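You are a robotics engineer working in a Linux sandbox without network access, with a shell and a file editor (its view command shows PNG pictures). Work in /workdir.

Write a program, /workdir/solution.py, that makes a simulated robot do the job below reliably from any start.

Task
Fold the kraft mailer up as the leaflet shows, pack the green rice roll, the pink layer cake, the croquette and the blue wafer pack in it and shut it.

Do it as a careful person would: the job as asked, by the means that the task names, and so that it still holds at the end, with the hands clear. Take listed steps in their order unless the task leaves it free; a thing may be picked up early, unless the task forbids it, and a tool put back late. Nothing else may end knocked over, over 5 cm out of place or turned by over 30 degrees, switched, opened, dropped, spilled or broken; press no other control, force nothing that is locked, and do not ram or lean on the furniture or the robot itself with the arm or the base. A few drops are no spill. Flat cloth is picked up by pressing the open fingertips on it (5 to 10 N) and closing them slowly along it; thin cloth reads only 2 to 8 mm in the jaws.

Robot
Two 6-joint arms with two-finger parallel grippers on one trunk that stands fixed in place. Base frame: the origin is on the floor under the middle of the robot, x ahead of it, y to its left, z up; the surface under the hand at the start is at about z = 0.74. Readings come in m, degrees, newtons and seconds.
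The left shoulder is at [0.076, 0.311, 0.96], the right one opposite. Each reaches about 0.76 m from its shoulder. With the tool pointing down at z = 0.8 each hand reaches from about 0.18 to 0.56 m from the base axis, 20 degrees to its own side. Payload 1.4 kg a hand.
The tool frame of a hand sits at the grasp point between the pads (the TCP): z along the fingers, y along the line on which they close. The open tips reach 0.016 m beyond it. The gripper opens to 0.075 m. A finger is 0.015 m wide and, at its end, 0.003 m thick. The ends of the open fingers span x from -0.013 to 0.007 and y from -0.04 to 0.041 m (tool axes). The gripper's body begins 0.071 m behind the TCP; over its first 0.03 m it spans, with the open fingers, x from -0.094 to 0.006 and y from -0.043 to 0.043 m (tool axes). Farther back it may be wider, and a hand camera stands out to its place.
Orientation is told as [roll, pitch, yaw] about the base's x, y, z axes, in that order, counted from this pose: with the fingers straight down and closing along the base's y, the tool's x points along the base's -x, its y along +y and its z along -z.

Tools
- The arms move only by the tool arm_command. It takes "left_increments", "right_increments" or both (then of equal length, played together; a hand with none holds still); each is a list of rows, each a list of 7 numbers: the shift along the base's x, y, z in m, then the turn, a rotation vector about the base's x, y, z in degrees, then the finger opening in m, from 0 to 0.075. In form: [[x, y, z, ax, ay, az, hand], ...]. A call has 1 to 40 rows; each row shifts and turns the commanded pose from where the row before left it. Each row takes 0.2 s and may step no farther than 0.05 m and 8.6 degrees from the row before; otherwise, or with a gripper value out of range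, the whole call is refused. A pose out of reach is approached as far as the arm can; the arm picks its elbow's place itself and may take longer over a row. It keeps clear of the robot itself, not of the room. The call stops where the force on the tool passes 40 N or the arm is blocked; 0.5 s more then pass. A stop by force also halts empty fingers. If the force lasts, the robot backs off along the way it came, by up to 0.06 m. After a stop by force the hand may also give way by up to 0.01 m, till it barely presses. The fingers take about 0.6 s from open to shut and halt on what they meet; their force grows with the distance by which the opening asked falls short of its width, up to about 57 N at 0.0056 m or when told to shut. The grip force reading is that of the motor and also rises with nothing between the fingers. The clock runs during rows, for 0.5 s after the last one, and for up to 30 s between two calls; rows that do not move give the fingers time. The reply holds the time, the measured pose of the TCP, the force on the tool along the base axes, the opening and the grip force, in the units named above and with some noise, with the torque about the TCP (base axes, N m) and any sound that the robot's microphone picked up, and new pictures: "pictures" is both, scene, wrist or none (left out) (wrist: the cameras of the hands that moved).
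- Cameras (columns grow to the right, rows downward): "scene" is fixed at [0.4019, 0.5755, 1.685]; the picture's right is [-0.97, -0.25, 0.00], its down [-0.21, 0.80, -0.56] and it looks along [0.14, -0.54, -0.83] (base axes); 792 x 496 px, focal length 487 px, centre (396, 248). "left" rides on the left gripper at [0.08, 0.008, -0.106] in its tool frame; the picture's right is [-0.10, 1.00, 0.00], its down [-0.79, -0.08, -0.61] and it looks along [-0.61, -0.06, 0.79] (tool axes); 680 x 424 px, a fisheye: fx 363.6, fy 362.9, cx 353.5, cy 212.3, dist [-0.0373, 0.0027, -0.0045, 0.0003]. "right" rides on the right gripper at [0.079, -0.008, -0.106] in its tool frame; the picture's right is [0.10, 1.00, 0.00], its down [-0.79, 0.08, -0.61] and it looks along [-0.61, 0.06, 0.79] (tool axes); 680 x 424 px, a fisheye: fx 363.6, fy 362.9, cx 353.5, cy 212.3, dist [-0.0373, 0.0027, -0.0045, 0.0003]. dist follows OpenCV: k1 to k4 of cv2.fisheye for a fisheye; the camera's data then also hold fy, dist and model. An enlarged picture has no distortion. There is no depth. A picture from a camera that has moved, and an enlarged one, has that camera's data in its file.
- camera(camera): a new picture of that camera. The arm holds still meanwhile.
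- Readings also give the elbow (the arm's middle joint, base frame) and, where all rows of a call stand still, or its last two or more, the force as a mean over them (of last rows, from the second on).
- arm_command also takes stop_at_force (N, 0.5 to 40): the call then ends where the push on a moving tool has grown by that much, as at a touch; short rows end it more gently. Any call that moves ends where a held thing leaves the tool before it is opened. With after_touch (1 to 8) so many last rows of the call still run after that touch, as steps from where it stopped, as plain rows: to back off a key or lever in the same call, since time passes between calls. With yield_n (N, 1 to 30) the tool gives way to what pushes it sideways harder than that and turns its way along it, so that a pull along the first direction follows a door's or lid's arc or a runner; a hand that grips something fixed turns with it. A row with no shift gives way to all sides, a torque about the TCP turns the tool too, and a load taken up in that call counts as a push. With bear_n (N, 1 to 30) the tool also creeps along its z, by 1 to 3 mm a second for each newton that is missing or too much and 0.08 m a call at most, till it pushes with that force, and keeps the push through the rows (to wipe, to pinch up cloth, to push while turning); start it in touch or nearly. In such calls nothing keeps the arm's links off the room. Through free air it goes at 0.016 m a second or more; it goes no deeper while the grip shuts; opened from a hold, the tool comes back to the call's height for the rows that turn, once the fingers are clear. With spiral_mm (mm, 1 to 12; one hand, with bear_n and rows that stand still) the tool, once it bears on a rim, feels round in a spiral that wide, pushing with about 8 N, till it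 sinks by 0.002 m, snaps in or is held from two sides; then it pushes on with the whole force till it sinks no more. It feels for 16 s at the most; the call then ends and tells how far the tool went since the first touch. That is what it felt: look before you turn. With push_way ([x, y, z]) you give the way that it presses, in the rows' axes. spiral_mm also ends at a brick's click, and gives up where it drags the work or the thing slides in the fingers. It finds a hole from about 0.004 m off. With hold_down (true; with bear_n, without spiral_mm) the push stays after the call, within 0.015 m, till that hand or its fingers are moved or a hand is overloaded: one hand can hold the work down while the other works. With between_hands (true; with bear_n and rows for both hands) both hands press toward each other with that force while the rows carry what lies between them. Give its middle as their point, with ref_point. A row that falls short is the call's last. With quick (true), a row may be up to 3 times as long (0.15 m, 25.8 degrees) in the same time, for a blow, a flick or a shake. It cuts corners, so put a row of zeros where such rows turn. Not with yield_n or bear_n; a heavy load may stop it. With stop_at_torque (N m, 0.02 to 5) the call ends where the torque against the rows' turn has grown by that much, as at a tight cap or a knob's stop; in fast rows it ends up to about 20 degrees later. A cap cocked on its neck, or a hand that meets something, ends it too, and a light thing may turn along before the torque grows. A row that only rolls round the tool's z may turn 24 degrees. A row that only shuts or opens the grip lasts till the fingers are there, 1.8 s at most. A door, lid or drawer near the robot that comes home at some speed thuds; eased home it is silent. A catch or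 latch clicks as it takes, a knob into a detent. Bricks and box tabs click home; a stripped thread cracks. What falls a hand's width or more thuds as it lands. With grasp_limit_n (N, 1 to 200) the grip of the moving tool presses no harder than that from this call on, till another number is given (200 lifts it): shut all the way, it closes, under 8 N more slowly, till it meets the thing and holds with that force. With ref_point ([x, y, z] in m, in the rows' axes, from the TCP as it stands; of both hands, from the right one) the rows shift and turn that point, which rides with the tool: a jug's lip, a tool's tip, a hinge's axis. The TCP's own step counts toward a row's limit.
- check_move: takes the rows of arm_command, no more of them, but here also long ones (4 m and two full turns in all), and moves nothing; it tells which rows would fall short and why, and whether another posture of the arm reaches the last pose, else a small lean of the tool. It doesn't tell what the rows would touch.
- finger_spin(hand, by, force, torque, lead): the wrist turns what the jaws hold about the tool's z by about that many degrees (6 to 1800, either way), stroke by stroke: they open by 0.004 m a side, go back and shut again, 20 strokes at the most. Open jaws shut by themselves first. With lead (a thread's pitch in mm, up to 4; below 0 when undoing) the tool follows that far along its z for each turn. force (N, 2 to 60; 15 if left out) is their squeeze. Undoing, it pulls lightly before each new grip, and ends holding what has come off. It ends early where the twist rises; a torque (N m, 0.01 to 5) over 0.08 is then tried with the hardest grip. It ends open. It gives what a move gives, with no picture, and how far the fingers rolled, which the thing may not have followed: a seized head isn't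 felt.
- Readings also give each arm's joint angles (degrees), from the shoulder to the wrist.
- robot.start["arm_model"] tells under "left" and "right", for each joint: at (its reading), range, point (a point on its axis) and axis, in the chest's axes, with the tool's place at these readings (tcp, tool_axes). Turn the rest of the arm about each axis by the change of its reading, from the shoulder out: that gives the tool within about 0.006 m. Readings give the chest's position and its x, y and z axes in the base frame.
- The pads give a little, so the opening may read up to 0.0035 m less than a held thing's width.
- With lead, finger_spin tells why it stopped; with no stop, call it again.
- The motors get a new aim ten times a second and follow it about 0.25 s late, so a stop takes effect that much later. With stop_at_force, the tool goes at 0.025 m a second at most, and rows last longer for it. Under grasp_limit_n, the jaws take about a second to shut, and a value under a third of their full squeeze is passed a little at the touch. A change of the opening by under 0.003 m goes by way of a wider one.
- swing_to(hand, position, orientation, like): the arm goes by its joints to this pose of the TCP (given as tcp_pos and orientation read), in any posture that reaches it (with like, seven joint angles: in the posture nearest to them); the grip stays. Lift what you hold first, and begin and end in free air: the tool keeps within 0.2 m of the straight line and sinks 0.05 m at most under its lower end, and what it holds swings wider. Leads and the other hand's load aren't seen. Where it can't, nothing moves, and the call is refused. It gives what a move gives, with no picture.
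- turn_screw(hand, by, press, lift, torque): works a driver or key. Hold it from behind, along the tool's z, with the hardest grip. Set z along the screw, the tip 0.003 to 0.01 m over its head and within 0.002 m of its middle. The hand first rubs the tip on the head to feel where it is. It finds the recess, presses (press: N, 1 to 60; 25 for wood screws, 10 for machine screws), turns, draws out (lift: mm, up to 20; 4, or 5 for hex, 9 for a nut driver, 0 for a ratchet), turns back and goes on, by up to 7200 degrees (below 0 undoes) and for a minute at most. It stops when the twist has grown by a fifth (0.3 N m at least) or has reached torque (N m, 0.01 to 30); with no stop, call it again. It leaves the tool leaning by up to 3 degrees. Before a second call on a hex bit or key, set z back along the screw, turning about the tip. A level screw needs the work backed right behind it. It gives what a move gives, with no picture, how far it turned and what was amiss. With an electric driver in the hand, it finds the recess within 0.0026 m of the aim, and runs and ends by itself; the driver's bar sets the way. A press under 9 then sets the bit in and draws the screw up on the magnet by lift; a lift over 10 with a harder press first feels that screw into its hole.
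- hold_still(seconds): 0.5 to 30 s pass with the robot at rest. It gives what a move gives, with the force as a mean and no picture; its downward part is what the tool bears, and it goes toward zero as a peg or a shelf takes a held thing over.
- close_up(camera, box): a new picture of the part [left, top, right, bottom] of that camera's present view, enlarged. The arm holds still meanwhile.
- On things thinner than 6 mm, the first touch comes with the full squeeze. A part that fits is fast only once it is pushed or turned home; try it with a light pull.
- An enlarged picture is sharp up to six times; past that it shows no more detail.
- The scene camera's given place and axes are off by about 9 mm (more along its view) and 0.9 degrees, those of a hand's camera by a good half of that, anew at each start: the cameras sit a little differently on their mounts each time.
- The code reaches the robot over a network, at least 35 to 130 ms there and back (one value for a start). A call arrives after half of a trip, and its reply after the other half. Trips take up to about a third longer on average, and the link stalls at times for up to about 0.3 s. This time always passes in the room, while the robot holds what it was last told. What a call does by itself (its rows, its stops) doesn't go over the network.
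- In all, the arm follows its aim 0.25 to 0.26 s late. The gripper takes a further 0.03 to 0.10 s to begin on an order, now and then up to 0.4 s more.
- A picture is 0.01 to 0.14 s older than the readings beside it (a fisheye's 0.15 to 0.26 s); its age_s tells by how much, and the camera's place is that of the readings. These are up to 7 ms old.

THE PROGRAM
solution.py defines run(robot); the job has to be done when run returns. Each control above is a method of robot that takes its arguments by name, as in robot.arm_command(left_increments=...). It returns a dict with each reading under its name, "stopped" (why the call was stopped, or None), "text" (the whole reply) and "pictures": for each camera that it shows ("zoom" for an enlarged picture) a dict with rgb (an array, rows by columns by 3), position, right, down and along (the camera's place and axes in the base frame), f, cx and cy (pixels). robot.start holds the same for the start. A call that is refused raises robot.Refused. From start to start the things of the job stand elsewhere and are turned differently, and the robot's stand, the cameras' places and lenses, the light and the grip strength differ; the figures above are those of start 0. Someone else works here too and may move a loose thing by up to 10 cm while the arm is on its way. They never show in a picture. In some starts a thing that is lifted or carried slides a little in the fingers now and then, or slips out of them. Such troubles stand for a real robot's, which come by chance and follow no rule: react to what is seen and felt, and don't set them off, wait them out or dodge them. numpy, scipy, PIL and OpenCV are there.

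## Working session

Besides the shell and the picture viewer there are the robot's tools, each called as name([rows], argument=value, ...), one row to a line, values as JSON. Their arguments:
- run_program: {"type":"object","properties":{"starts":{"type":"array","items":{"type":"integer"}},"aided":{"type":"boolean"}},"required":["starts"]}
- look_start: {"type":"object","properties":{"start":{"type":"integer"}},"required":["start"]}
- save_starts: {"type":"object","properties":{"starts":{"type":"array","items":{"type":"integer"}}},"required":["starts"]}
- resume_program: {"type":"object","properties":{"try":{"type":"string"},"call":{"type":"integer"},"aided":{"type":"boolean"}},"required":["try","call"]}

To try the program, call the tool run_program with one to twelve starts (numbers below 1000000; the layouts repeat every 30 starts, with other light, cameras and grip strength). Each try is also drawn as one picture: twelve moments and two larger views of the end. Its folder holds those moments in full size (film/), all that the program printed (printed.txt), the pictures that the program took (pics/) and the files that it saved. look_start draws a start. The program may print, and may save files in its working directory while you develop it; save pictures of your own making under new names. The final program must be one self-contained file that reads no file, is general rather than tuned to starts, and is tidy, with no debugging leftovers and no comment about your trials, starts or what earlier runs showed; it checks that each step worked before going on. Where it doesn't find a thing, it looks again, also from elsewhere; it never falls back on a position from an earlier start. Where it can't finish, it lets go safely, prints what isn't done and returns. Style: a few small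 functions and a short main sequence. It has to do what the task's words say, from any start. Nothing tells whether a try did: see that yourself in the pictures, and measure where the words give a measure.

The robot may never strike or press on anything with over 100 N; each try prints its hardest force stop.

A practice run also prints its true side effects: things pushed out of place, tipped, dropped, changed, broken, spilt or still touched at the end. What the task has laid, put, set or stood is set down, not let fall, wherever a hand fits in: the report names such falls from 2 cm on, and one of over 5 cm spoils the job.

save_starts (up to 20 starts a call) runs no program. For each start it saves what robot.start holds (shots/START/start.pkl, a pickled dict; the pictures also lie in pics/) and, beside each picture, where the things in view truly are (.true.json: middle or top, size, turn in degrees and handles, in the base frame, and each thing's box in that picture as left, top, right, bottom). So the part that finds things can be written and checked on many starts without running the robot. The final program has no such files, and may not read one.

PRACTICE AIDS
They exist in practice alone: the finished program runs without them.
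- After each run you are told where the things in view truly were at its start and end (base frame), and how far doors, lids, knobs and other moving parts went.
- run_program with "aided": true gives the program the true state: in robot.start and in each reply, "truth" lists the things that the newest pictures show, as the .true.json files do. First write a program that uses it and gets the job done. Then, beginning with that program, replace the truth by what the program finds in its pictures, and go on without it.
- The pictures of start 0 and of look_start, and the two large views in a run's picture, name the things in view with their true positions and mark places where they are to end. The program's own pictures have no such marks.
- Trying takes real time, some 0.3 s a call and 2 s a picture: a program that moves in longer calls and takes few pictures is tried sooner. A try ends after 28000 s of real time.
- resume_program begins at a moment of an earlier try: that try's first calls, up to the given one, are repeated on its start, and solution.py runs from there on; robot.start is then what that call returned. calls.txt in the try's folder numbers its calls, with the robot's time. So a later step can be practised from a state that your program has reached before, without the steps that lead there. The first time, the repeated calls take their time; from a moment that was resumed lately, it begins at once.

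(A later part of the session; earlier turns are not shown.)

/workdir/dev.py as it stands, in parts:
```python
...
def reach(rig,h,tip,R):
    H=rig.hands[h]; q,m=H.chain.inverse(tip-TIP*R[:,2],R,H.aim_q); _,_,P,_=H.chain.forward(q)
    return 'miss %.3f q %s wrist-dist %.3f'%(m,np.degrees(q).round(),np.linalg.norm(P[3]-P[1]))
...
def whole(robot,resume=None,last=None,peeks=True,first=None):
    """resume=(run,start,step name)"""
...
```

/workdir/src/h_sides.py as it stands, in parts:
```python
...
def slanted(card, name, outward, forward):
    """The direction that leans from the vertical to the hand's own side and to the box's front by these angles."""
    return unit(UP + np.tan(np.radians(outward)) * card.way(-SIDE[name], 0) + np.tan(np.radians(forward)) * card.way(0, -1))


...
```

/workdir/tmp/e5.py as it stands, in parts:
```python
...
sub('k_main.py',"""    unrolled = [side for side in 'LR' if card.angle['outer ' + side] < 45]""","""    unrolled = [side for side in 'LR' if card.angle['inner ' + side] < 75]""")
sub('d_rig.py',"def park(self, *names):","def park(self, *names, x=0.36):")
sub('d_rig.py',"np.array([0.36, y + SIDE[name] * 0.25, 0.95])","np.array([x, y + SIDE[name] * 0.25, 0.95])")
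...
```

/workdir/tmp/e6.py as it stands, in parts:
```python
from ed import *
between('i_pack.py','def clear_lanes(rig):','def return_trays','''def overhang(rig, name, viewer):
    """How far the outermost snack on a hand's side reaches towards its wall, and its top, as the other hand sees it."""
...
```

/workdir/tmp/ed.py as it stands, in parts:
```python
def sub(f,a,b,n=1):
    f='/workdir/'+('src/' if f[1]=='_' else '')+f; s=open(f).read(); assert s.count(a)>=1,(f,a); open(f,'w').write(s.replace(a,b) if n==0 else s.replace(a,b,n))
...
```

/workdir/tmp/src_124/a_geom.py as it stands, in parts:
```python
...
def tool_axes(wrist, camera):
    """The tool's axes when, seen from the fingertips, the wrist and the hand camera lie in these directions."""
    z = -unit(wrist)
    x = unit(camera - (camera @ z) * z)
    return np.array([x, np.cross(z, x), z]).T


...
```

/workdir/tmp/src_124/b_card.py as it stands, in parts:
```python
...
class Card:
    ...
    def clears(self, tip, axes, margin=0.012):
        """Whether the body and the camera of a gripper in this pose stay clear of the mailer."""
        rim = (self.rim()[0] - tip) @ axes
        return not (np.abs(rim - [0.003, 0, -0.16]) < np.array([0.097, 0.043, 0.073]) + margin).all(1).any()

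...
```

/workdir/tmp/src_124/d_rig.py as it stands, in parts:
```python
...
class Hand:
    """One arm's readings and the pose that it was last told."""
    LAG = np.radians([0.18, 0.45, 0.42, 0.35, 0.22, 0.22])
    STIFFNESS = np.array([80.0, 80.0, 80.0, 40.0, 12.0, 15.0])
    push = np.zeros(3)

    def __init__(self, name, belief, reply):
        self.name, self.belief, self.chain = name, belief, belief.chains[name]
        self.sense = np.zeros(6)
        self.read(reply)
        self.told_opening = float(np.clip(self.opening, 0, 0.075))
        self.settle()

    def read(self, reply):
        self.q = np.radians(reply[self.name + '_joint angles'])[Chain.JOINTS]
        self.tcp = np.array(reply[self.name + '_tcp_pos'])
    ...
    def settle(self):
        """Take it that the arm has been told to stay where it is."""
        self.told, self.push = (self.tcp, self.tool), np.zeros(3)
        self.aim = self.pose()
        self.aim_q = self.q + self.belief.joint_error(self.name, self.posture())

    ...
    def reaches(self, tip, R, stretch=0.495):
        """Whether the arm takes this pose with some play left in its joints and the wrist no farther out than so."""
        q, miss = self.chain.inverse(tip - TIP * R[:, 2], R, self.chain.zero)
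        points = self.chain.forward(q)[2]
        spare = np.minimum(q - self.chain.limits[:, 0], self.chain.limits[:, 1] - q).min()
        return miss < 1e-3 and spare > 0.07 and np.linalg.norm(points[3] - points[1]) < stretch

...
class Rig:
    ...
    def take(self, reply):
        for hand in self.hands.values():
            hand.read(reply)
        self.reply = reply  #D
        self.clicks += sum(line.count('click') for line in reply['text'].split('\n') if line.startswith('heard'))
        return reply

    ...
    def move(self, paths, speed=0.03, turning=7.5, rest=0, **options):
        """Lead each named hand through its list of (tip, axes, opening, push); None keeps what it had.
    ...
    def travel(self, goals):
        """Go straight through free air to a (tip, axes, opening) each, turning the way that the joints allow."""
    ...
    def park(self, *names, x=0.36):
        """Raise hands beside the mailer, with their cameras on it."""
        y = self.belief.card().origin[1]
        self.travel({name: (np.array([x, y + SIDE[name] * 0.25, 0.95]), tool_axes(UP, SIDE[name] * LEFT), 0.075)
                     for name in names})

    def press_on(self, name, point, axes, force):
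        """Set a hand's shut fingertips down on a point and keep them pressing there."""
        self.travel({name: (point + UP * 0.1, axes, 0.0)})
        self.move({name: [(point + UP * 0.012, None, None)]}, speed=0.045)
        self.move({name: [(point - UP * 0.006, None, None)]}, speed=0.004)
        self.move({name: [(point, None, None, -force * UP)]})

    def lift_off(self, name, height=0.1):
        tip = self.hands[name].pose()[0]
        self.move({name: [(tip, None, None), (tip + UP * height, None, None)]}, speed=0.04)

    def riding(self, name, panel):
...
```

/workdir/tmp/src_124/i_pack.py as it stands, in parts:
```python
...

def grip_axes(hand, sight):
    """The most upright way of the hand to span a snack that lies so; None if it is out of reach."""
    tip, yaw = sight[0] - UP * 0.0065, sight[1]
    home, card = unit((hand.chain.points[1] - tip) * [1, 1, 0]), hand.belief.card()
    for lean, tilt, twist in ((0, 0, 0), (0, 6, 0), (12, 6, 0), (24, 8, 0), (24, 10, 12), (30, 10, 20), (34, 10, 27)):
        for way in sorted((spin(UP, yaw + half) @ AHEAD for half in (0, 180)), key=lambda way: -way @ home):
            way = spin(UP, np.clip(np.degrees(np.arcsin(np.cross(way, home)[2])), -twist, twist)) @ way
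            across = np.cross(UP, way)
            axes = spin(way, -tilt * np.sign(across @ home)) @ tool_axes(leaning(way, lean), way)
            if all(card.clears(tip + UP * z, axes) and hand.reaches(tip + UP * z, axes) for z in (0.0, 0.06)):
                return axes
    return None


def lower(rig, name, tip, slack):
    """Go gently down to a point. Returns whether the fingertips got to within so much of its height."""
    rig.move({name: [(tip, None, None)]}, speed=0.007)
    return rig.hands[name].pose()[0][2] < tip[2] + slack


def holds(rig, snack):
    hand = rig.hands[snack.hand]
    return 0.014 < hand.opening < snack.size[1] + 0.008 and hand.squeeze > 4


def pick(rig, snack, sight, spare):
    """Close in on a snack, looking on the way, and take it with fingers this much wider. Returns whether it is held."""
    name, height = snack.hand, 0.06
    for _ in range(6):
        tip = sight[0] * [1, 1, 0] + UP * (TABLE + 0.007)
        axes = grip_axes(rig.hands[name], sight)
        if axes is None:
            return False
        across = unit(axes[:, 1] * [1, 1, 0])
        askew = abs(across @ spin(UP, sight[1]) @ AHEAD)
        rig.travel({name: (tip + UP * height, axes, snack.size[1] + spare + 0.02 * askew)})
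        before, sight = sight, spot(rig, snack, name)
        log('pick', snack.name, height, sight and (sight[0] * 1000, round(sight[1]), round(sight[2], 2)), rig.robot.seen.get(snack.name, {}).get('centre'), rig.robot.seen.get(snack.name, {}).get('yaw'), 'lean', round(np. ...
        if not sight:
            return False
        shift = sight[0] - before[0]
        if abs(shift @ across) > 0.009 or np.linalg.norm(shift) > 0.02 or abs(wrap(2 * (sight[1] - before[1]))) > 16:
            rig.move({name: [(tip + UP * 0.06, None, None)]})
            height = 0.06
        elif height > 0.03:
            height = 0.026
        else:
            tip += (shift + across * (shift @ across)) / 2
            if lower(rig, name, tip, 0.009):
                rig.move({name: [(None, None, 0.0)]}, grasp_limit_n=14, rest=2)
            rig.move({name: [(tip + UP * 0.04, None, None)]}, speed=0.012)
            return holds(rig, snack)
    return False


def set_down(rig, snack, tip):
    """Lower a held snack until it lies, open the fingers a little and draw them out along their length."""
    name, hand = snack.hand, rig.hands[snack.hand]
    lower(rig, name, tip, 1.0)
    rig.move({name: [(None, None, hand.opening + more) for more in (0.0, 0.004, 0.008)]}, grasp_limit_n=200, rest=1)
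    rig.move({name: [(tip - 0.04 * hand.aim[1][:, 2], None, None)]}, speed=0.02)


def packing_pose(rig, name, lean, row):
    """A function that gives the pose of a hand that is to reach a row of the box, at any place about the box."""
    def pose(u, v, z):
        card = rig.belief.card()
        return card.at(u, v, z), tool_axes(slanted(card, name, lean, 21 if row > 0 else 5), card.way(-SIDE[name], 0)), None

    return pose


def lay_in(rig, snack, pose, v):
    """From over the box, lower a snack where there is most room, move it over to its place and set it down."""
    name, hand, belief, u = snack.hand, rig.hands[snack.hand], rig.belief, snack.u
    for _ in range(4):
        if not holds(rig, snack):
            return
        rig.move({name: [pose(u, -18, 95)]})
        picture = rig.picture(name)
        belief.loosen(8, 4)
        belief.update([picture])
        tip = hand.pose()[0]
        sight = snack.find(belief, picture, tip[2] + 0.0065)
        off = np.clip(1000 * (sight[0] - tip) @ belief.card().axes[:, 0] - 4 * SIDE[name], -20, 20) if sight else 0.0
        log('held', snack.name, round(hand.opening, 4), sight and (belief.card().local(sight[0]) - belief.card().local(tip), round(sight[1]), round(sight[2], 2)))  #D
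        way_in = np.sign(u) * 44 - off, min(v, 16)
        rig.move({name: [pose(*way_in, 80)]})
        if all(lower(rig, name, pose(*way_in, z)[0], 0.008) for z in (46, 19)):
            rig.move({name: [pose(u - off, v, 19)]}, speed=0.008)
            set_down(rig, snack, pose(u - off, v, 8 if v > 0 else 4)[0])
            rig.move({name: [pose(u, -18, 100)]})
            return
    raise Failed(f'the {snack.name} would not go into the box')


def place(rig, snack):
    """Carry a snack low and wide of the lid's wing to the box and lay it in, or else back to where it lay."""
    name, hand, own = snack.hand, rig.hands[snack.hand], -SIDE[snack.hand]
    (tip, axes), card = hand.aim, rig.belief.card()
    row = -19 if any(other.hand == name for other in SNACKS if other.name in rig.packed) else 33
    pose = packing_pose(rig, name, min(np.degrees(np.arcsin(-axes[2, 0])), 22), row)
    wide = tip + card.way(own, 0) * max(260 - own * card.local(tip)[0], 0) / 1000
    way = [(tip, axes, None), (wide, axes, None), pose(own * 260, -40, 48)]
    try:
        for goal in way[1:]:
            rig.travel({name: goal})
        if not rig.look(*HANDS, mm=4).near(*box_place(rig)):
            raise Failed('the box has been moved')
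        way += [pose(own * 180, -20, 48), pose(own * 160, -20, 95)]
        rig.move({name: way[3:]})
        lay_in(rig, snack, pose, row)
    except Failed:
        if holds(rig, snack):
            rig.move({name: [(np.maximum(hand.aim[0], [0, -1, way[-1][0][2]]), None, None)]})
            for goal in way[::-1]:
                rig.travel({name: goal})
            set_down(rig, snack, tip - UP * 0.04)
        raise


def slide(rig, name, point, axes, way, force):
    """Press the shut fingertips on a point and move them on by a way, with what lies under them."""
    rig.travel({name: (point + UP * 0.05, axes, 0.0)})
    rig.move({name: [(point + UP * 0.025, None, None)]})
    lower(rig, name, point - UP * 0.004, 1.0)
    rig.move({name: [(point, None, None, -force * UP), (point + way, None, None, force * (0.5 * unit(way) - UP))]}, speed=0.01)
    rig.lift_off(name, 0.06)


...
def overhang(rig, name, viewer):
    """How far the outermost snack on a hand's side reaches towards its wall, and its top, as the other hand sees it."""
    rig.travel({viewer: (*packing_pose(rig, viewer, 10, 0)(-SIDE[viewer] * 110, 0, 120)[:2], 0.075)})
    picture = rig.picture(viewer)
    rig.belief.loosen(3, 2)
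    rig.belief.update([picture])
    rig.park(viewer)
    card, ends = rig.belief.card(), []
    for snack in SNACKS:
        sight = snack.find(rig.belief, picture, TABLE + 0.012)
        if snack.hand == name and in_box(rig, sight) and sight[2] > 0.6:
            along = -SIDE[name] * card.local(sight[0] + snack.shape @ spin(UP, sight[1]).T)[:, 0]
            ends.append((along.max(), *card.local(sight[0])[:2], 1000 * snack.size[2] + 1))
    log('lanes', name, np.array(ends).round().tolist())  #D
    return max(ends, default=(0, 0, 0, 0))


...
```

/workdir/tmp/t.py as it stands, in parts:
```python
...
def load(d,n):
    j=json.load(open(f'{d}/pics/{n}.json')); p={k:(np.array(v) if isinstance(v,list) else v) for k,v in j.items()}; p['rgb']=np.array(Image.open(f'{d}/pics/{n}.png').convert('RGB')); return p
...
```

```bash
cd /workdir/tmp; cat > e1.py <<'E'
from ed import *
f='i_pack.py'
sub(f,'''def grip_axes(hand, sight):
    """The most upright way of the hand to span a snack that lies so; None if it is out of reach."""''','''def grip_axes(hand, sight, facing=(0, 0, 0)):
    """The most upright way of the hand to span a snack, its camera not turned from facing; None if out of reach."""''')
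sub(f,'''            if all(card.clears(tip + UP * z, axes) and hand.reaches(tip + UP * z, axes) for z in (0.0, 0.06)):
''','''            if way @ facing >= 0 and all(card.clears(p, axes) and hand.reaches(p, axes) for p in (tip, tip + UP * 0.06)):
''')
sub(f,'''def lower(rig, name, tip, slack):
    """Go gently down to a point. Returns whether the fingertips got to within so much of its height."""
    rig.move({name: [(tip, None, None)]}, speed=0.007)''','''def lower(rig, name, tip, axes=None, slack=0.008):
    """Go gently down to a point. Returns whether the fingertips got to within so much of its height."""
    rig.move({name: [(tip, axes, None)]}, speed=0.007)''')
sub(f,'''    name, height = snack.hand, 0.06
''','''    name, height, axes = snack.hand, 0.06, np.zeros((3, 3))
''')
sub(f,"axes = grip_axes(rig.hands[name], sight)\n        if axes is None","axes = grip_axes(rig.hands[name], sight, axes[:, 0])\n        if axes is None")
sub(f,"lower(rig, name, tip, 0.009)","lower(rig, name, tip, slack=0.009)")
sub(f,"lower(rig, name, tip, 1.0)","lower(rig, name, tip)")
sub(f,"lower(rig, name, point - UP * 0.004, 1.0)","lower(rig, name, point - UP * 0.004)")
sub(f,'''    """A function that gives the pose of a hand that is to reach a row of the box, at any place about the box."""
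    def pose(u, v, z):
        card = rig.belief.card()
        return card.at(u, v, z), tool_axes(slanted(card, name, lean, 21 if row > 0 else 5), card.way(-SIDE[name], 0)), None
''','''    """A function that gives a hand's pose on its way to a row of the box, the wrist slanted away from the lid."""
    def pose(u, v, z):
        card, forward = rig.belief.card(), 21 if row > 0 else np.interp(z, (19, 46), (5, 16))
        return card.at(u, v, z), tool_axes(slanted(card, name, lean, forward), card.way(-SIDE[name], 0)), None
''')
sub(f,'''def lay_in(rig, snack, pose, v):''','''def lay_in(rig, snack, lean, v):''')
sub(f,'''    for _ in range(4):
        if not holds(rig, snack):
            return
''','''    for share in (1, 1, 0.6, 0.3):
        if not holds(rig, snack):
            return
        pose = packing_pose(rig, name, share * lean, v)
''')
sub(f,"lower(rig, name, pose(*way_in, z)[0], 0.008)","lower(rig, name, *pose(*way_in, z)[:2])")
sub(f,'''    pose = packing_pose(rig, name, min(np.degrees(np.arcsin(-axes[2, 0])), 22), row)
''','''    lean = min(np.degrees(np.arcsin(-axes[2, 0])), 22)
    pose = packing_pose(rig, name, lean, row)
''')
sub(f,"lay_in(rig, snack, pose, row)","lay_in(rig, snack, lean, row)")
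sub(f,'''    rig.travel({viewer: (*packing_pose(rig, viewer, 10, 0)(-SIDE[viewer] * 110, 0, 120)[:2], 0.075)})
''','''    card, own = rig.belief.card(), -SIDE[viewer]
    rig.travel({viewer: (card.at(own * 110, 0, 120), tool_axes(slanted(card, viewer, 10, 5), card.way(own, 0)), 0.075)})
''')
f='d_rig.py'
sub(f,'''    push = np.zeros(3)

    def __init__(self, name, belief, reply):''','''    push = np.zeros(3)
    astray = False

    def __init__(self, name, belief, reply):''')
sub(f,'''        self.settle()
        self.told = p - metres''','''        self.settle()
        self.astray = True
        self.told = p - metres''')
sub(f,'''                     for name in names})

    def press_on''','''                     for name in names})
        for name in names:
            if self.hands[name].astray:
                self.reset(self.hands[name])

    def reset(self, hand):
        """Give an arm its pose outright, since after a row that fell short its aim is only roughly known."""
        angles = Rotation.from_matrix(hand.told[1] @ DOWN).as_euler('xyz', degrees=True)
        self.take(self.robot.swing_to(hand=hand.name, position=hand.told[0].tolist(), orientation=angles.tolist(),
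                                      like=np.insert(np.degrees(hand.q), 2, 0.0).tolist()))
        hand.astray = False

    def press_on''')
E
python e1.py; cd ..; grep -n "lower(" src/*.py; cat res.sh; cat tmp/stub.py; sed -n 60,200p dev.py
```

```text
src/i_pack.py:91:def lower(rig, name, tip, axes=None, slack=0.008):
src/i_pack.py:125:            if lower(rig, name, tip, slack=0.009):
src/i_pack.py:135:    lower(rig, name, tip)
src/i_pack.py:166:        if all(lower(rig, name, *pose(*way_in, z)[:2]) for z in (46, 19)):
src/i_pack.py:204:    lower(rig, name, point - UP * 0.004)
#!/bin/bash
# res.sh RUN step [last]  -> solution.py resumes that run at that step
cat > /workdir/solution.py <<F
import sys; sys.path.insert(0,'/workdir')
from dev import *
def run(robot): whole(robot,($1,int(os.getcwd().split('start')[-1]),'$2'),${3:+'$3'})
F
grep -H "== $2 " /workdir/runs/$(printf %03d $1)_*/log.txt | sed 's/.*runs.//; s/.log.txt:==//' | tr '\n' ';'
import sys; sys.path.insert(0,'/workdir')
from dev import *
def run(robot): whole(robot,peeks=False)
    R=spin(UP,yaw-180)@DOWN
    for ax,d in tilts: R=spin({'u':[1,0,0],'v':[0,1,0],'z':UP}[ax],d)@R
    return card.axes@R
def say(rig,h,tag=''):
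    H=rig.hands[h]; c=rig.belief.card(); p,R=H.pose()
    print(rig.robot.n,tag,h[0],'tip',c.local(p),'aim',c.local(H.aim[0]),'rot',np.degrees(rotvec(R@H.aim[1].T))@c.axes,'F',H.force@c.axes,'w %.1f'%(1000*H.opening),'MISS %.3f'%H.miss if getattr(H,'miss',0)>1e-3 else '')
def see(rig,cam,use=True):
    p=rig.picture(cam); rig.belief.trace=None
    if use=='truth': adopt(rig)
    n=rig.belief.update(p) if use else 0
    os.makedirs('ov',exist_ok=True); Image.fromarray(overlay(rig.belief,p)).save(f'ov/{rig.robot.n:04d}_{cam}.png'); checkpoint(rig)
    return p
def quickstart(robot):
    rig=begin(robot); b=rig.belief; m=rig.robot.truth['kraft mailer']
    b.x[54:57]=[*m['centre'][:2],np.radians(m['yaw'])]; b.loosen(1,0.3)
    b.update(dict(robot.start['pictures']['scene'],camera='scene'))
    rig.move({h:[(np.array([0.36,s*0.16,0.9]),spin(UP,-s*35)@DOWN,0.075)] for h,s in (('left',1),('right',-1))},rest=1)
    for h in HANDS:
        p=rig.picture(h); H=rig.hands[h]
        print(h,b.calibrate_mount(p,H.tcp,H.tool,H.opening),b.update(p))
    return rig
def zoom(rig,h,side=0,half=30):
    H=rig.hands[h]; x=353.5+side*(H.opening/2+0.0016)/0.142*363+(-6 if h=='left' else 6); y=170
    return rig.robot.close_up(camera=h,box=[int(x-half*1.6),int(y-half),int(x+half*1.6),int(y+half)])
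def retruth(rig,cam):
    """look, and put the card where the truth says (mm rounding only)"""
    see(rig,cam,False); adopt(rig); ang(rig)
def line(rig,h,*names,tag=''):
    H=rig.hands[h]; c=rig.belief.card(); p,R=H.pose(); s=rig.robot.seen; inv={v:k for k,v in TRUE.items()}; m=s.get('kraft mailer',{})
    print(rig.robot.n,tag,c.local(p),'F',(H.force@c.axes).round(),[s.get(inv[n],{}).get('now') for n in names],m.get('centre'),m.get('yaw'))
def reach(rig,h,tip,R):
    H=rig.hands[h]; q,m=H.chain.inverse(tip-TIP*R[:,2],R,H.aim_q); _,_,P,_=H.chain.forward(q)
    return 'miss %.3f q %s wrist-dist %.3f'%(m,np.degrees(q).round(),np.linalg.norm(P[3]-P[1]))
_move=Rig.move
def _ckmove(self,*a,**k):
    if isinstance(self.robot,Proxy) and hasattr(self,'reply'): checkpoint(self)
    return _move(self,*a,**k)
Rig.move=_ckmove
_picture=Rig.picture
def _ckpicture(self,*a,**k):
    if isinstance(self.robot,Proxy) and hasattr(self,'reply'): checkpoint(self)
    return _picture(self,*a,**k)
Rig.picture=_ckpicture
def est(rig): c=rig.belief.card(); print('    E',c.origin[:2]*1000,round(c.yaw,1),{k:round(v) for k,v in c.angle.items() if abs(v)>2})
def park(rig,name): rig.travel({name:(np.array([0.36,SIDE[name]*0.25,0.95]),tool_axes(UP,SIDE[name]*LEFT),0.075)})

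# ---- harness for whole runs
import traceback
def log(*a):
    with open('log.txt','a') as f: print(*a,file=f)
def state(rig):
    c=rig.belief.card(); s=rig.robot.seen; m=s.get('kraft mailer'); out=[]
    out.append('E(%.0f,%.0f,%.0f)'%(*c.origin[:2]*1000,c.yaw))
    if m: out.append('T-E(%.0f,%.0f,%.0f)'%(*(np.array(m['centre'][:2])-c.origin[:2])*1000,wrap(m['yaw']-c.yaw))+(' tilt%s'%m['tilt'] if m.get('tilt') else ''))
    T={TRUE[n]:t['now'] for n,t in s.items() if 'now' in t}; last=rig.__dict__.setdefault('last',{})
    for n in CREASES:
        t=T.get(n); e=c.angle[n]
        if t is not None and (abs(t-last.get(n,0))>2.5 or abs(t-e)>7): out.append('%s %.0f/%.0f'%(short(n) if ' ' in n else n,t,e)); last[n]=t
    return ' '.join(out)
_update=Belief.update
CUR=[None]
def _logupdate(self,pictures,unsure=(),guesses=(),lost=False):
    self.trace={}; rig=CUR[0]
    if rig is not None:
        os.makedirs('bp',exist_ok=True); pickle.dump((self,pictures,unsure,rig.robot.truth),open(f'bp/{rig.robot.n:04d}.pkl','wb'))
    _update(self,pictures,unsure,guesses,lost)
    if rig is not None:
        a,b,j=self.overlap; ov='%.2f'%a+('>%.2f JUMP '%b+str({k:round(v) for k,v in zip(['x','y','yaw']+CREASES,j*([1000]*2+[57.3]*17)) if v}) if j.any() else '')
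        os.makedirs('ov',exist_ok=True); ns=[]
        for p in pictures:
            t=self.trace.get(p['camera']); ns.append(p['camera'][0]+str(int(t[2].sum()) if t else 0))
            Image.fromarray(overlay(self,p)).save(f'ov/{rig.robot.n:04d}_{p["camera"]}.jpg',quality=88)
        log(rig.robot.n,*ns,ov,state(rig))
Belief.update=_logupdate
PEEK=[True]
def peek(rig,name,*more):
    if not PEEK[0]: return
    T={}
    if more and str(more[0]) in('back','rolled'):
        for h in HANDS: rig.picture(h); T.update(rig.robot.seen)
    p=rig.picture('scene'); H=rig.hands[name]; c=rig.belief.card(); rig.robot.seen={**T,**rig.robot.seen}
    if T: more=(*more[:-1],'B',T.get('back wall',{}).get('now'),'Fr',T.get('front wall',{}).get('now'),more[-1])
    os.makedirs('ov',exist_ok=True); Image.fromarray(overlay(rig.belief,p,False)).save(f'ov/{rig.robot.n:04d}_peek.jpg',quality=88)
    log(rig.robot.n,'peek',state(rig),'| tip',c.local(H.pose()[0]).round(),'aim',c.local(H.aim[0]).round(),'F',(H.force@c.axes).round(),*more)
_steer=Hand.steer
def _logsteer(self,*a):
    r=_steer(self,*a)
    if self.miss>0.003 and CUR[0] is not None and getattr(self,'told_miss',None)!=CUR[0].robot.n:
        self.told_miss=CUR[0].robot.n; log('  MISS',CUR[0].robot.n,self.name,'%.3f'%self.miss,np.degrees(self.aim_q).round())
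    return r
Hand.steer=_logsteer
def whole(robot,resume=None,last=None,peeks=True,first=None):
    """resume=(run,start,step name)"""
    PEEK[0]=peeks; names=[s.__name__ for s in STEPS]; at=first; first=0
    if resume:
        px=Proxy(robot); rig,px.n,px.truth=pickle.load(open(_g.glob(f'/workdir/runs/{resume[0]:03d}_start{resume[1]}/ck/{resume[2]}.pkl')[0],'rb')); rig.robot=px; first=names.index(at or resume[2])
    if resume and resume[2] in('left_wing','tuck_in','shut_lid'): rig.holds['right']='lid'
    if resume: pass
    else: rig=begin(robot)
    CUR[0]=rig
    for step in STEPS[first:names.index(last)+1 if last else None]:
        px=rig.robot; rig.robot=None; os.makedirs('ck',exist_ok=True); pickle.dump((rig,px.n,px.truth),open(f'ck/{step.__name__}.pkl','wb')); rig.robot=px
        log('==',step.__name__,px.n)
        try:
            e=attempt(rig,step)
            if e: log('FAILED',e); print('FAILED',step.__name__,e); return
        except Exception: log(traceback.format_exc()); print('ERROR',step.__name__,traceback.format_exc()[-300:]); return
    log('== end',rig.robot.n); print('DONE')
Rig.move=_move; Rig.picture=_picture
def pickonly(robot):
    """only find, coax and pick the snacks, and lay them on the blank"""
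    global place,in_box
    rig=begin(robot); CUR[0]=rig
    look_round(rig)
    done=set()
    def place(rig,s):
        p=np.array([0.36+0.05*(s.u>0),SIDE[s.hand]*0.09,0.79]); R=tool_axes(UP,SIDE[s.hand]*LEFT)
        rig.travel({s.hand:(p,R,None)}); ok=holds(rig,s); log('HELD',s.name,ok,rig.hands[s.hand].opening)
        if ok: done.add(s.name)
        set_down(rig,s,p-UP*0.042)
    in_box=lambda rig,sight:False
    for tries in range(4):
        for s in SNACKS:
            if s.name not in done:
                try: pack_one(rig,s,tries)
                except Failed as e: log('RETRY',e)
    log('== end',rig.robot.n,len(done)); print('DONE',len(done))
def angs(rig,name,tag=''):
    """log the true angles that matter to a side wall"""
    if not PEEK[0]: return
    T={}
    for h in (*HANDS,'scene'): rig.picture(h); T.update(rig.robot.seen)
    A={TRUE[n]:t['now'] for n,t in T.items() if 'now' in t}; L=LETTER[name]; H=rig.hands[name]; c=rig.belief.card(); m=T.get('kraft mailer',{})
    log(rig.robot.n,tag,{short(k) if ' ' in k else k:A.get(k) for k in ('back','front','back ear '+L,'front ear '+L,*side_creases(L))},'tilt',m.get('tilt'),'tip',c.local(H.pose()[0]).round(),'aim',c.local(H.aim[0]).round(),'F',(H.force@c.axes).round(),'w %.1f'%(H.opening*1000))
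def tru(rig,name,tag,*creases):
    """log these true angles and the hand's place"""
    T={}
    for h in (*HANDS,'scene'): rig.picture(h); T.update(rig.robot.seen)
    A={TRUE[n]:t['now'] for n,t in T.items() if 'now' in t}; H=rig.hands[name]; c=rig.belief.card(); m=T.get('kraft mailer',{})
    log(rig.robot.n,tag,{short(k) if ' ' in k else k:A.get(k) for k in creases},m.get('centre'),m.get('yaw'),m.get('tilt'),'tip',c.local(H.pose()[0]).round(),'aim',c.local(H.aim[0]).round(),'F',(H.force@c.axes).round())
def restore(robot,run,step):
```

```bash
cd /workdir; cat > solution.py <<'E'
import sys; sys.path.insert(0,'/workdir')
import dev
from dev import *
def run(robot):
    dev.Hand.astray=True
    whole(robot,(124,int(os.getcwd().split('start')[-1]),'pack'),'clear_lanes',peeks=False)
E
```

```text
(no output)
```

resume_program(try="124_start120", call=278, aided=true)

```text
start 120: the program ran to its end; ended at 710 s after 176 calls; force stops 1, the hardest at 40 N; side effects: none; picture: runs/125_start120/film.png
truly, at the start (base frame, m): kraft mailer middle [0.464, -0.024, 0.741], turned 63.0 degrees; green rice roll middle [0.519, 0.379, 0.754], turned -67.0 degrees; kraft mailer inside top [0.461, -0.022, 0.742], turned 63.0 degrees; pink layer cake middle [0.595, 0.405, 0.754], turned -76.0 degrees; croquette middle [0.605, -0.408, 0.754], turned 52.0 degrees; blue wafer pack middle [0.539, -0.363, 0.753], turned 61.0 degrees; kraft mailer left back ear middle [0.335, -0.087, 0.741], turned to 0.0 degrees (shut 90.0, open 0.0); kraft mailer left inner wall middle [0.379, -0.193, 0.741], turned to 0.0 degrees (shut 90.0, open 0.0); kraft mailer left wall top middle [0.394, -0.163, 0.741], turned to 0.0 degrees (shut 90.0, open 0.0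); kraft mailer left lid wing middle [0.257, -0.039, 0.741], turned to 0.0 degrees (shut 90.0, open 0.0); kraft mailer left outer wall middle [0.409, -0.134, 0.741], turned to -0.0 degrees (shut 90.0, open 0.0); kraft mailer back wall middle [0.385, 0.016, 0.741], turned to -0.0 degrees (shut 90.0, open 0.0); kraft mailer left front ear middle [0.491, -0.166, 0.741], turned to -0.0 degrees (shut 90.0, open 0.0); kraft mailer lid middle [0.306, 0.056, 0.741], turned to -0.0 degrees (shut 90.0, open 0.0); snack tray middle [0.557, 0.392, 0.745], turned -71.0 degrees; kraft mailer tuck flap middle [0.231, 0.094, 0.741], turned to -0.0 degrees (shut 90.0, open 0.0)
truly, at the end (base frame, m): kraft mailer middle [0.453, 0.004, 0.741], turned -84.0 degrees; green rice roll middle [0.483, 0.049, 0.752], turned -86.0 degrees; kraft mailer inside top [0.457, 0.004, 0.742], turned -84.0 degrees; pink layer cake middle [0.439, 0.037, 0.752], turned -80.0 degrees; croquette middle [0.482, -0.018, 0.752], turned 87.0 degrees; blue wafer pack middle [0.441, -0.022, 0.751], turned 96.0 degrees; kraft mailer left lid wing middle [0.495, 0.116, 0.861], turned to 0.4 degrees (shut 90.0, open 0.0); kraft mailer left wall top middle [0.443, 0.093, 0.803], turned to 86.8 degrees (shut 90.0, open 0.0); kraft mailer right lid wing middle [0.518, -0.097, 0.861], turned to -1.0 degrees (shut 90.0, open 0.0); kraft mailer right wall top middle [0.462, -0.085, 0.803], turned to 89.5 degrees (shut 90.0, open 0.0); kraft mailer right front ear middle [0.429, -0.088, 0.771], turned to 89.7 degrees (shut 90.0, open 0.0); kraft mailer left outer wall middle [0.443, 0.096, 0.772], turned to 89.6 degrees (shut 90.0, open 0.0); kraft mailer left inner wall middle [0.444, 0.09, 0.773], turned to 92.5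 degrees (shut 90.0, open 0.0); kraft mailer right outer wall middle [0.462, -0.087, 0.772], turned to 89.6 degrees (shut 90.0, open 0.0); kraft mailer right inner wall middle [0.462, -0.083, 0.773], turned to 90.5 degrees (shut 90.0, open 0.0); kraft mailer tuck flap middle [0.501, 0.009, 0.944], turned to -1.1 degrees (shut 90.0, open 0.0)
truly, parts that move: kraft mailer left back ear turns from 90 (shut) to 0 (open) degrees: 0 at the start, -3.3 to 172 on the way, 89.5 at the end; kraft mailer left inner wall turns from 90 (shut) to 0 (open) degrees: 0 at the start, -0.1 to 108.4 on the way, 92.5 at the end; kraft mailer left wall top turns from 90 (shut) to 0 (open) degrees: 0 at the start, -0.2 to 88.3 on the way, 86.8 at the end; kraft mailer left lid wing turns from 90 (shut) to 0 (open) degrees: 0 at the start, 0 to 0.8 on the way, 0.4 at the end; kraft mailer left outer wall turns from 90 (shut) to 0 (open) degrees: -0 at the start, -0.1 to 89.9 on the way, 89.6 at the end; kraft mailer back wall turns from 90 (shut) to 0 (open) degrees: -0 at the start, -1 to 139.1 on the way, 90.3 at the end; kraft mailer left front ear turns from 90 (shut) to 0 (open) degrees: -0 at the start, -75.1 to 168.8 on the way, 89.6 at the end; kraft mailer lid turns from 90 (shut) to 0 (open) degrees: -0 at the start, -2.3 to 6.1 on the way, 1.1 at the end
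DONE
```

resume_program(try="124_start141", call=266, aided=true)

```text
start 141: the program ran to its end; ended at 691 s after 184 calls; force stops 1, the hardest at 40 N; side effects: snack tray b was pushed out of place; picture: runs/126_start141/film.png
truly, at the start (base frame, m): kraft mailer middle [0.446, 0.03, 0.741], turned -120.0 degrees; green rice roll middle [0.52, 0.483, 0.754], turned 141.0 degrees; kraft mailer inside top [0.45, 0.028, 0.742], turned -120.0 degrees; pink layer cake middle [0.466, 0.424, 0.754], turned 132.0 degrees; croquette middle [0.7, -0.339, 0.754], turned 124.0 degrees; blue wafer pack middle [0.636, -0.387, 0.753], turned 133.0 degrees; kraft mailer left front ear middle [0.428, 0.174, 0.741], turned to -0.0 degrees (shut 90.0, open 0.0); kraft mailer front wall middle [0.369, 0.074, 0.741], turned to 0.0 degrees (shut 90.0, open 0.0); kraft mailer left outer wall middle [0.508, 0.137, 0.741], turned to -0.0 degrees (shut 90.0, open 0.0); kraft mailer left wall top middle [0.524, 0.166, 0.741], turned to 0.0 degrees (shut 90.0, open 0.0); kraft mailer left inner wall middle [0.541, 0.194, 0.741], turned to 0.0 degrees (shut 90.0, open 0.0); kraft mailer right front ear middle [0.313, -0.026, 0.741], turned to -0.0 degrees (shut 90.0, open 0.0); kraft mailer left back ear middle [0.579, 0.086, 0.741], turned to 0.0 degrees (shut 90.0, open 0.0); kraft mailer right outer wall middle [0.385, -0.076, 0.741], turned to -0.0 degrees (shut 90.0, open 0.0); kraft mailer back wall middle [0.523, -0.014, 0.741], turned to -0.0 degrees (shut 90.0, open 0.0); snack tray middle [0.493, 0.453, 0.745], turned 137.0 degrees
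truly, at the end (base frame, m): kraft mailer middle [0.443, 0.007, 0.741], turned -79.0 degrees; green rice roll middle [0.47, 0.056, 0.752], turned 102.0 degrees; kraft mailer inside top [0.447, 0.008, 0.742], turned -79.0 degrees; pink layer cake middle [0.422, 0.048, 0.752], turned 100.0 degrees; croquette middle [0.43, -0.014, 0.752], turned -82.0 degrees; blue wafer pack middle [0.477, -0.01, 0.751], turned -87.0 degrees; kraft mailer left wall top middle [0.426, 0.095, 0.803], turned to 91.5 degrees (shut 90.0, open 0.0); kraft mailer right lid wing middle [0.517, -0.088, 0.861], turned to -1.4 degrees (shut 90.0, open 0.0); kraft mailer right wall top middle [0.46, -0.081, 0.803], turned to 88.8 degrees (shut 90.0, open 0.0); kraft mailer right front ear middle [0.428, -0.087, 0.771], turned to 89.5 degrees (shut 90.0, open 0.0); kraft mailer left outer wall middle [0.426, 0.097, 0.772], turned to 89.6 degrees (shut 90.0, open 0.0); kraft mailer left inner wall middle [0.427, 0.092, 0.772], turned to 88.0 degrees (shut 90.0, open 0.0); kraft mailer right outer wall middle [0.461, -0.084, 0.772], turned to 89.6 degrees (shut 90.0, open 0.0); kraft mailer right inner wall middle [0.46, -0.079, 0.773], turned to 90.6 degrees (shut 90.0, open 0.0); kraft mailer tuck flap middle [0.491, 0.016, 0.944], turned to -1.0 degrees (shut 90.0, open 0.0); kraft mailer lid middle [0.496, 0.017, 0.86], turned to 3.0 degrees (shut 90.0, open 0.0)
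truly, parts that move: kraft mailer left front ear turns from 90 (shut) to 0 (open) degrees: -0 at the start, -80.2 to 169.4 on the way, 89.5 at the end; kraft mailer front wall turns from 90 (shut) to 0 (open) degrees: 0 at the start, 0 to 164.4 on the way, 88.1 at the end; kraft mailer left outer wall turns from 90 (shut) to 0 (open) degrees: -0 at the start, -0.1 to 90.5 on the way, 89.6 at the end; kraft mailer left wall top turns from 90 (shut) to 0 (open) degrees: 0 at the start, -0.1 to 99.9 on the way, 91.5 at the end; kraft mailer left inner wall turns from 90 (shut) to 0 (open) degrees: 0 at the start, -0.1 to 107.9 on the way, 88 at the end; kraft mailer right front ear turns from 90 (shut) to 0 (open) degrees: -0 at the start, -80.2 to 169.1 on the way, 89.5 at the end; kraft mailer left back ear turns from 90 (shut) to 0 (open) degrees: 0 at the start, -6.9 to 169.8 on the way, 89.8 at the end; kraft mailer right outer wall turns from 90 (shut) to 0 (open) degrees: -0 at the start, -0.4 to 90.5 on the way, 89.6 at the end
DONE
```

```bash
cd /workdir; cut -c1-170 runs/125_start120/log.txt | grep -v "^pick"; cut -c1-170 runs/126_start141/log.txt | grep -v "^pick"; grep swing runs/125_start120/calls.txt; python - <<'E'
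import pickle,glob
for f in sorted(glob.glob('/workdir/runs/125_start120/rec/*.pkl')):
    r=pickle.load(open(f,'rb'))
    if r['call']=='swing_to':
        h=r['kw']['hand']; p=pickle.load(open(f[:-8]+'%04d.pkl'%(int(f[-8:-4])-1),'rb'))
        print(r['kw'],p[h+'_tcp_pos'],p[h+'_orientation'],r[h+'_tcp_pos'],r[h+'_orientation'],r['clock']-p['clock'])
E
```

```text
== pack 278
280 l118 r149 0.77 E(442,2,-92) T-E(8,-6,-1)
304 l0 r156 0.47 E(443,3,-92) T-E(7,-7,-1)
308 l106 1.00 E(443,3,-92) T-E(7,-7,-1)
held green rice roll 0.0278 (array([ 6.2, -0.5,  6.5]), -86, np.float64(0.82))
318 l120 0.99 E(445,1,-90) T-E(8,-8,-0)
packed green rice roll (array([-42.6,  28. ,  12. ]), 87, np.float64(0.91))
342 l61 r179 0.66 E(446,1,-89) T-E(7,-8,-1)
346 l77 1.00 E(450,3,-87) T-E(3,-10,-3)
held pink layer cake 0.0332 (array([-0.5, -0.3,  6.5]), -77, np.float64(0.82))
356 l74 1.00 E(447,11,-86) T-E(5,-11,-2)
packed pink layer cake (array([-32.5, -11.3,  12. ]), -82, np.float64(0.84))
376 l153 r192 0.62 E(443,8,-87) T-E(9,-8,-1)
380 r76 1.00 E(447,12,-87) T-E(5,-12,-1)
held croquette 0.028 (array([ 0.2, -1.8,  6.5]), 90, np.float64(0.78))
390 r83 1.00 E(448,10,-87) T-E(6,-10,-0)
packed croquette (array([21.2, 28.8, 12. ]), 84, np.float64(0.87))
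414 l141 r36 0.53 E(444,7,-86) T-E(10,-7,-1)
418 r72 0.98 E(447,5,-87) T-E(7,-5,-0)
held blue wafer pack 0.0318 (array([-3.8, -2.9,  6.5]), 90, np.float64(0.87))
428 r98 0.98 E(443,3,-88) T-E(7,-4,-0) front 88/90
packed blue wafer pack (array([ 23.9, -11.9,  12. ]), -85, np.float64(0.8))
== clear_lanes 430
433 r161 0.97 E(442,4,-87) T-E(8,-5,-1) lid 1/5
lanes left [[86.0, -53.0, 35.0, 22.0], [63.0, -36.0, -10.0, 21.0]]
446 r178 0.97 E(444,8,-83) T-E(9,-4,-1)
lanes left [[77.0, -44.0, 35.0, 22.0], [63.0, -35.0, -10.0, 21.0]]
450 l150 0.98 E(445,12,-83) T-E(8,-8,-1) beL 90/85
lanes right [[60.0, 26.0, 26.0, 22.0], [57.0, 26.0, -14.0, 19.0]]
454 l106 r200 0.77 E(444,12,-83) T-E(9,-8,-1)
== end 454
== pack 266
268 l150 r166 0.94 E(440,-4,-91) T-E(-2,7,1)
285 l66 r167 0.68 E(440,-4,-91) T-E(-2,7,1)
289 l73 1.00 E(442,-2,-90) T-E(-4,5,0)
held green rice roll 0.0288 (array([ 3.1, -0.4,  6.5]), -84, np.float64(0.77))
299 l95 1.00 E(442,-3,-91) T-E(-4,6,2)
packed green rice roll (array([-37.5,  32.9,  12. ]), -89, np.float64(0.86))
323 l26 r175 0.55 E(440,-4,-91) T-E(-2,7,2)
327 l121 1.00 E(441,-5,-91) T-E(-3,8,2)
held pink layer cake 0.0316 (array([ 4.9, -2.3,  6.5]), -77, np.float64(0.77))
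337 l108 1.00 E(440,-6,-87) T-E(-2,7,1)
packed pink layer cake (array([-44.8, -12.4,  12. ]), -88, np.float64(0.88))
364 l159 r135 0.82 E(439,-9,-87) T-E(-1,10,1)
368 r79 0.97 E(440,-6,-87) T-E(-2,7,1)
held blue wafer pack 0.033 (array([ 1.6, -1.4,  6.5]), 82, np.float64(0.79))
378 r102 0.98 E(445,-3,-84) T-E(-2,7,1)
packed blue wafer pack (array([21.9, 30.4, 12. ]), 88, np.float64(0.83))
coax croquette [ 692.6 -355.9  753.5] [-78.1   5.1   0. ] [ 629.2 -348.   753.5]
410 l142 r101 0.67 E(443,-7,-85) T-E(-0,11,2)
414 r61 0.98 E(444,-3,-84) T-E(-1,7,1)
held croquette 0.0275 (array([9.2, 3.4, 6.5]), -78, np.float64(0.66))
424 r78 0.99 E(440,-6,-85) T-E(1,8,1) feR 90/86
packed croquette (array([ 16.7, -12.8,  12. ]), -88, np.float64(0.94))
== clear_lanes 426
429 r173 0.98 E(440,-8,-85) T-E(1,10,1) lid 0/7
lanes left [[82.0, -49.0, 37.0, 22.0], [76.0, -49.0, -12.0, 21.0]]
442 r180 0.98 E(443,-3,-80) T-E(0,10,1)
lanes left [[79.0, -46.0, 37.0, 22.0], [74.0, -47.0, -12.0, 21.0]]
446 l123 0.99 E(445,-2,-81) T-E(-2,9,2) beL 90/98
lanes right [[57.0, 24.0, -16.0, 22.0], [54.0, 22.0, 30.0, 19.0]]
450 l128 r186 0.92 E(445,-3,-80) T-E(-2,10,1)
== end 450
321 554.8 s swing_to
393 639.1 s swing_to
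{'hand': 'left', 'position': [0.37275408102139246, 0.2400502991133267, 0.9745410496856938], 'orientation': [3.9998376974077283, -2.43372466618483, -90.4770550537098], 'like': [17.8, 9.1, 0.0, 97.8, 69.6, 89.7, -72.7]} [0.3728, 0.2427, 0.966] [3.2, -1.4, -90.6] [0.3727, 0.241, 0.9714] [3.6, -1.9, -90.5] 0.7999999999999545
{'hand': 'right', 'position': [0.3668859727201536, -0.24691530684694013, 0.975676347464624], 'orientation': [-1.8892722360320544, 2.425963297154217, 90.07021933964631], 'like': [19.3, 10.9, 0.0, 95.3, 74.2, 93.0, -70.4]} [0.3651, -0.2464, 0.9708] [-0.7, 3.0, 89.7] [0.3659, -0.2464, 0.9737] [-1.3, 2.6, 90.1] 0.8999999999999773
```

```bash
cd /workdir; cp -r src tmp/src_126; cp tmp/stub.py solution.py
```

```text
(no output)
```

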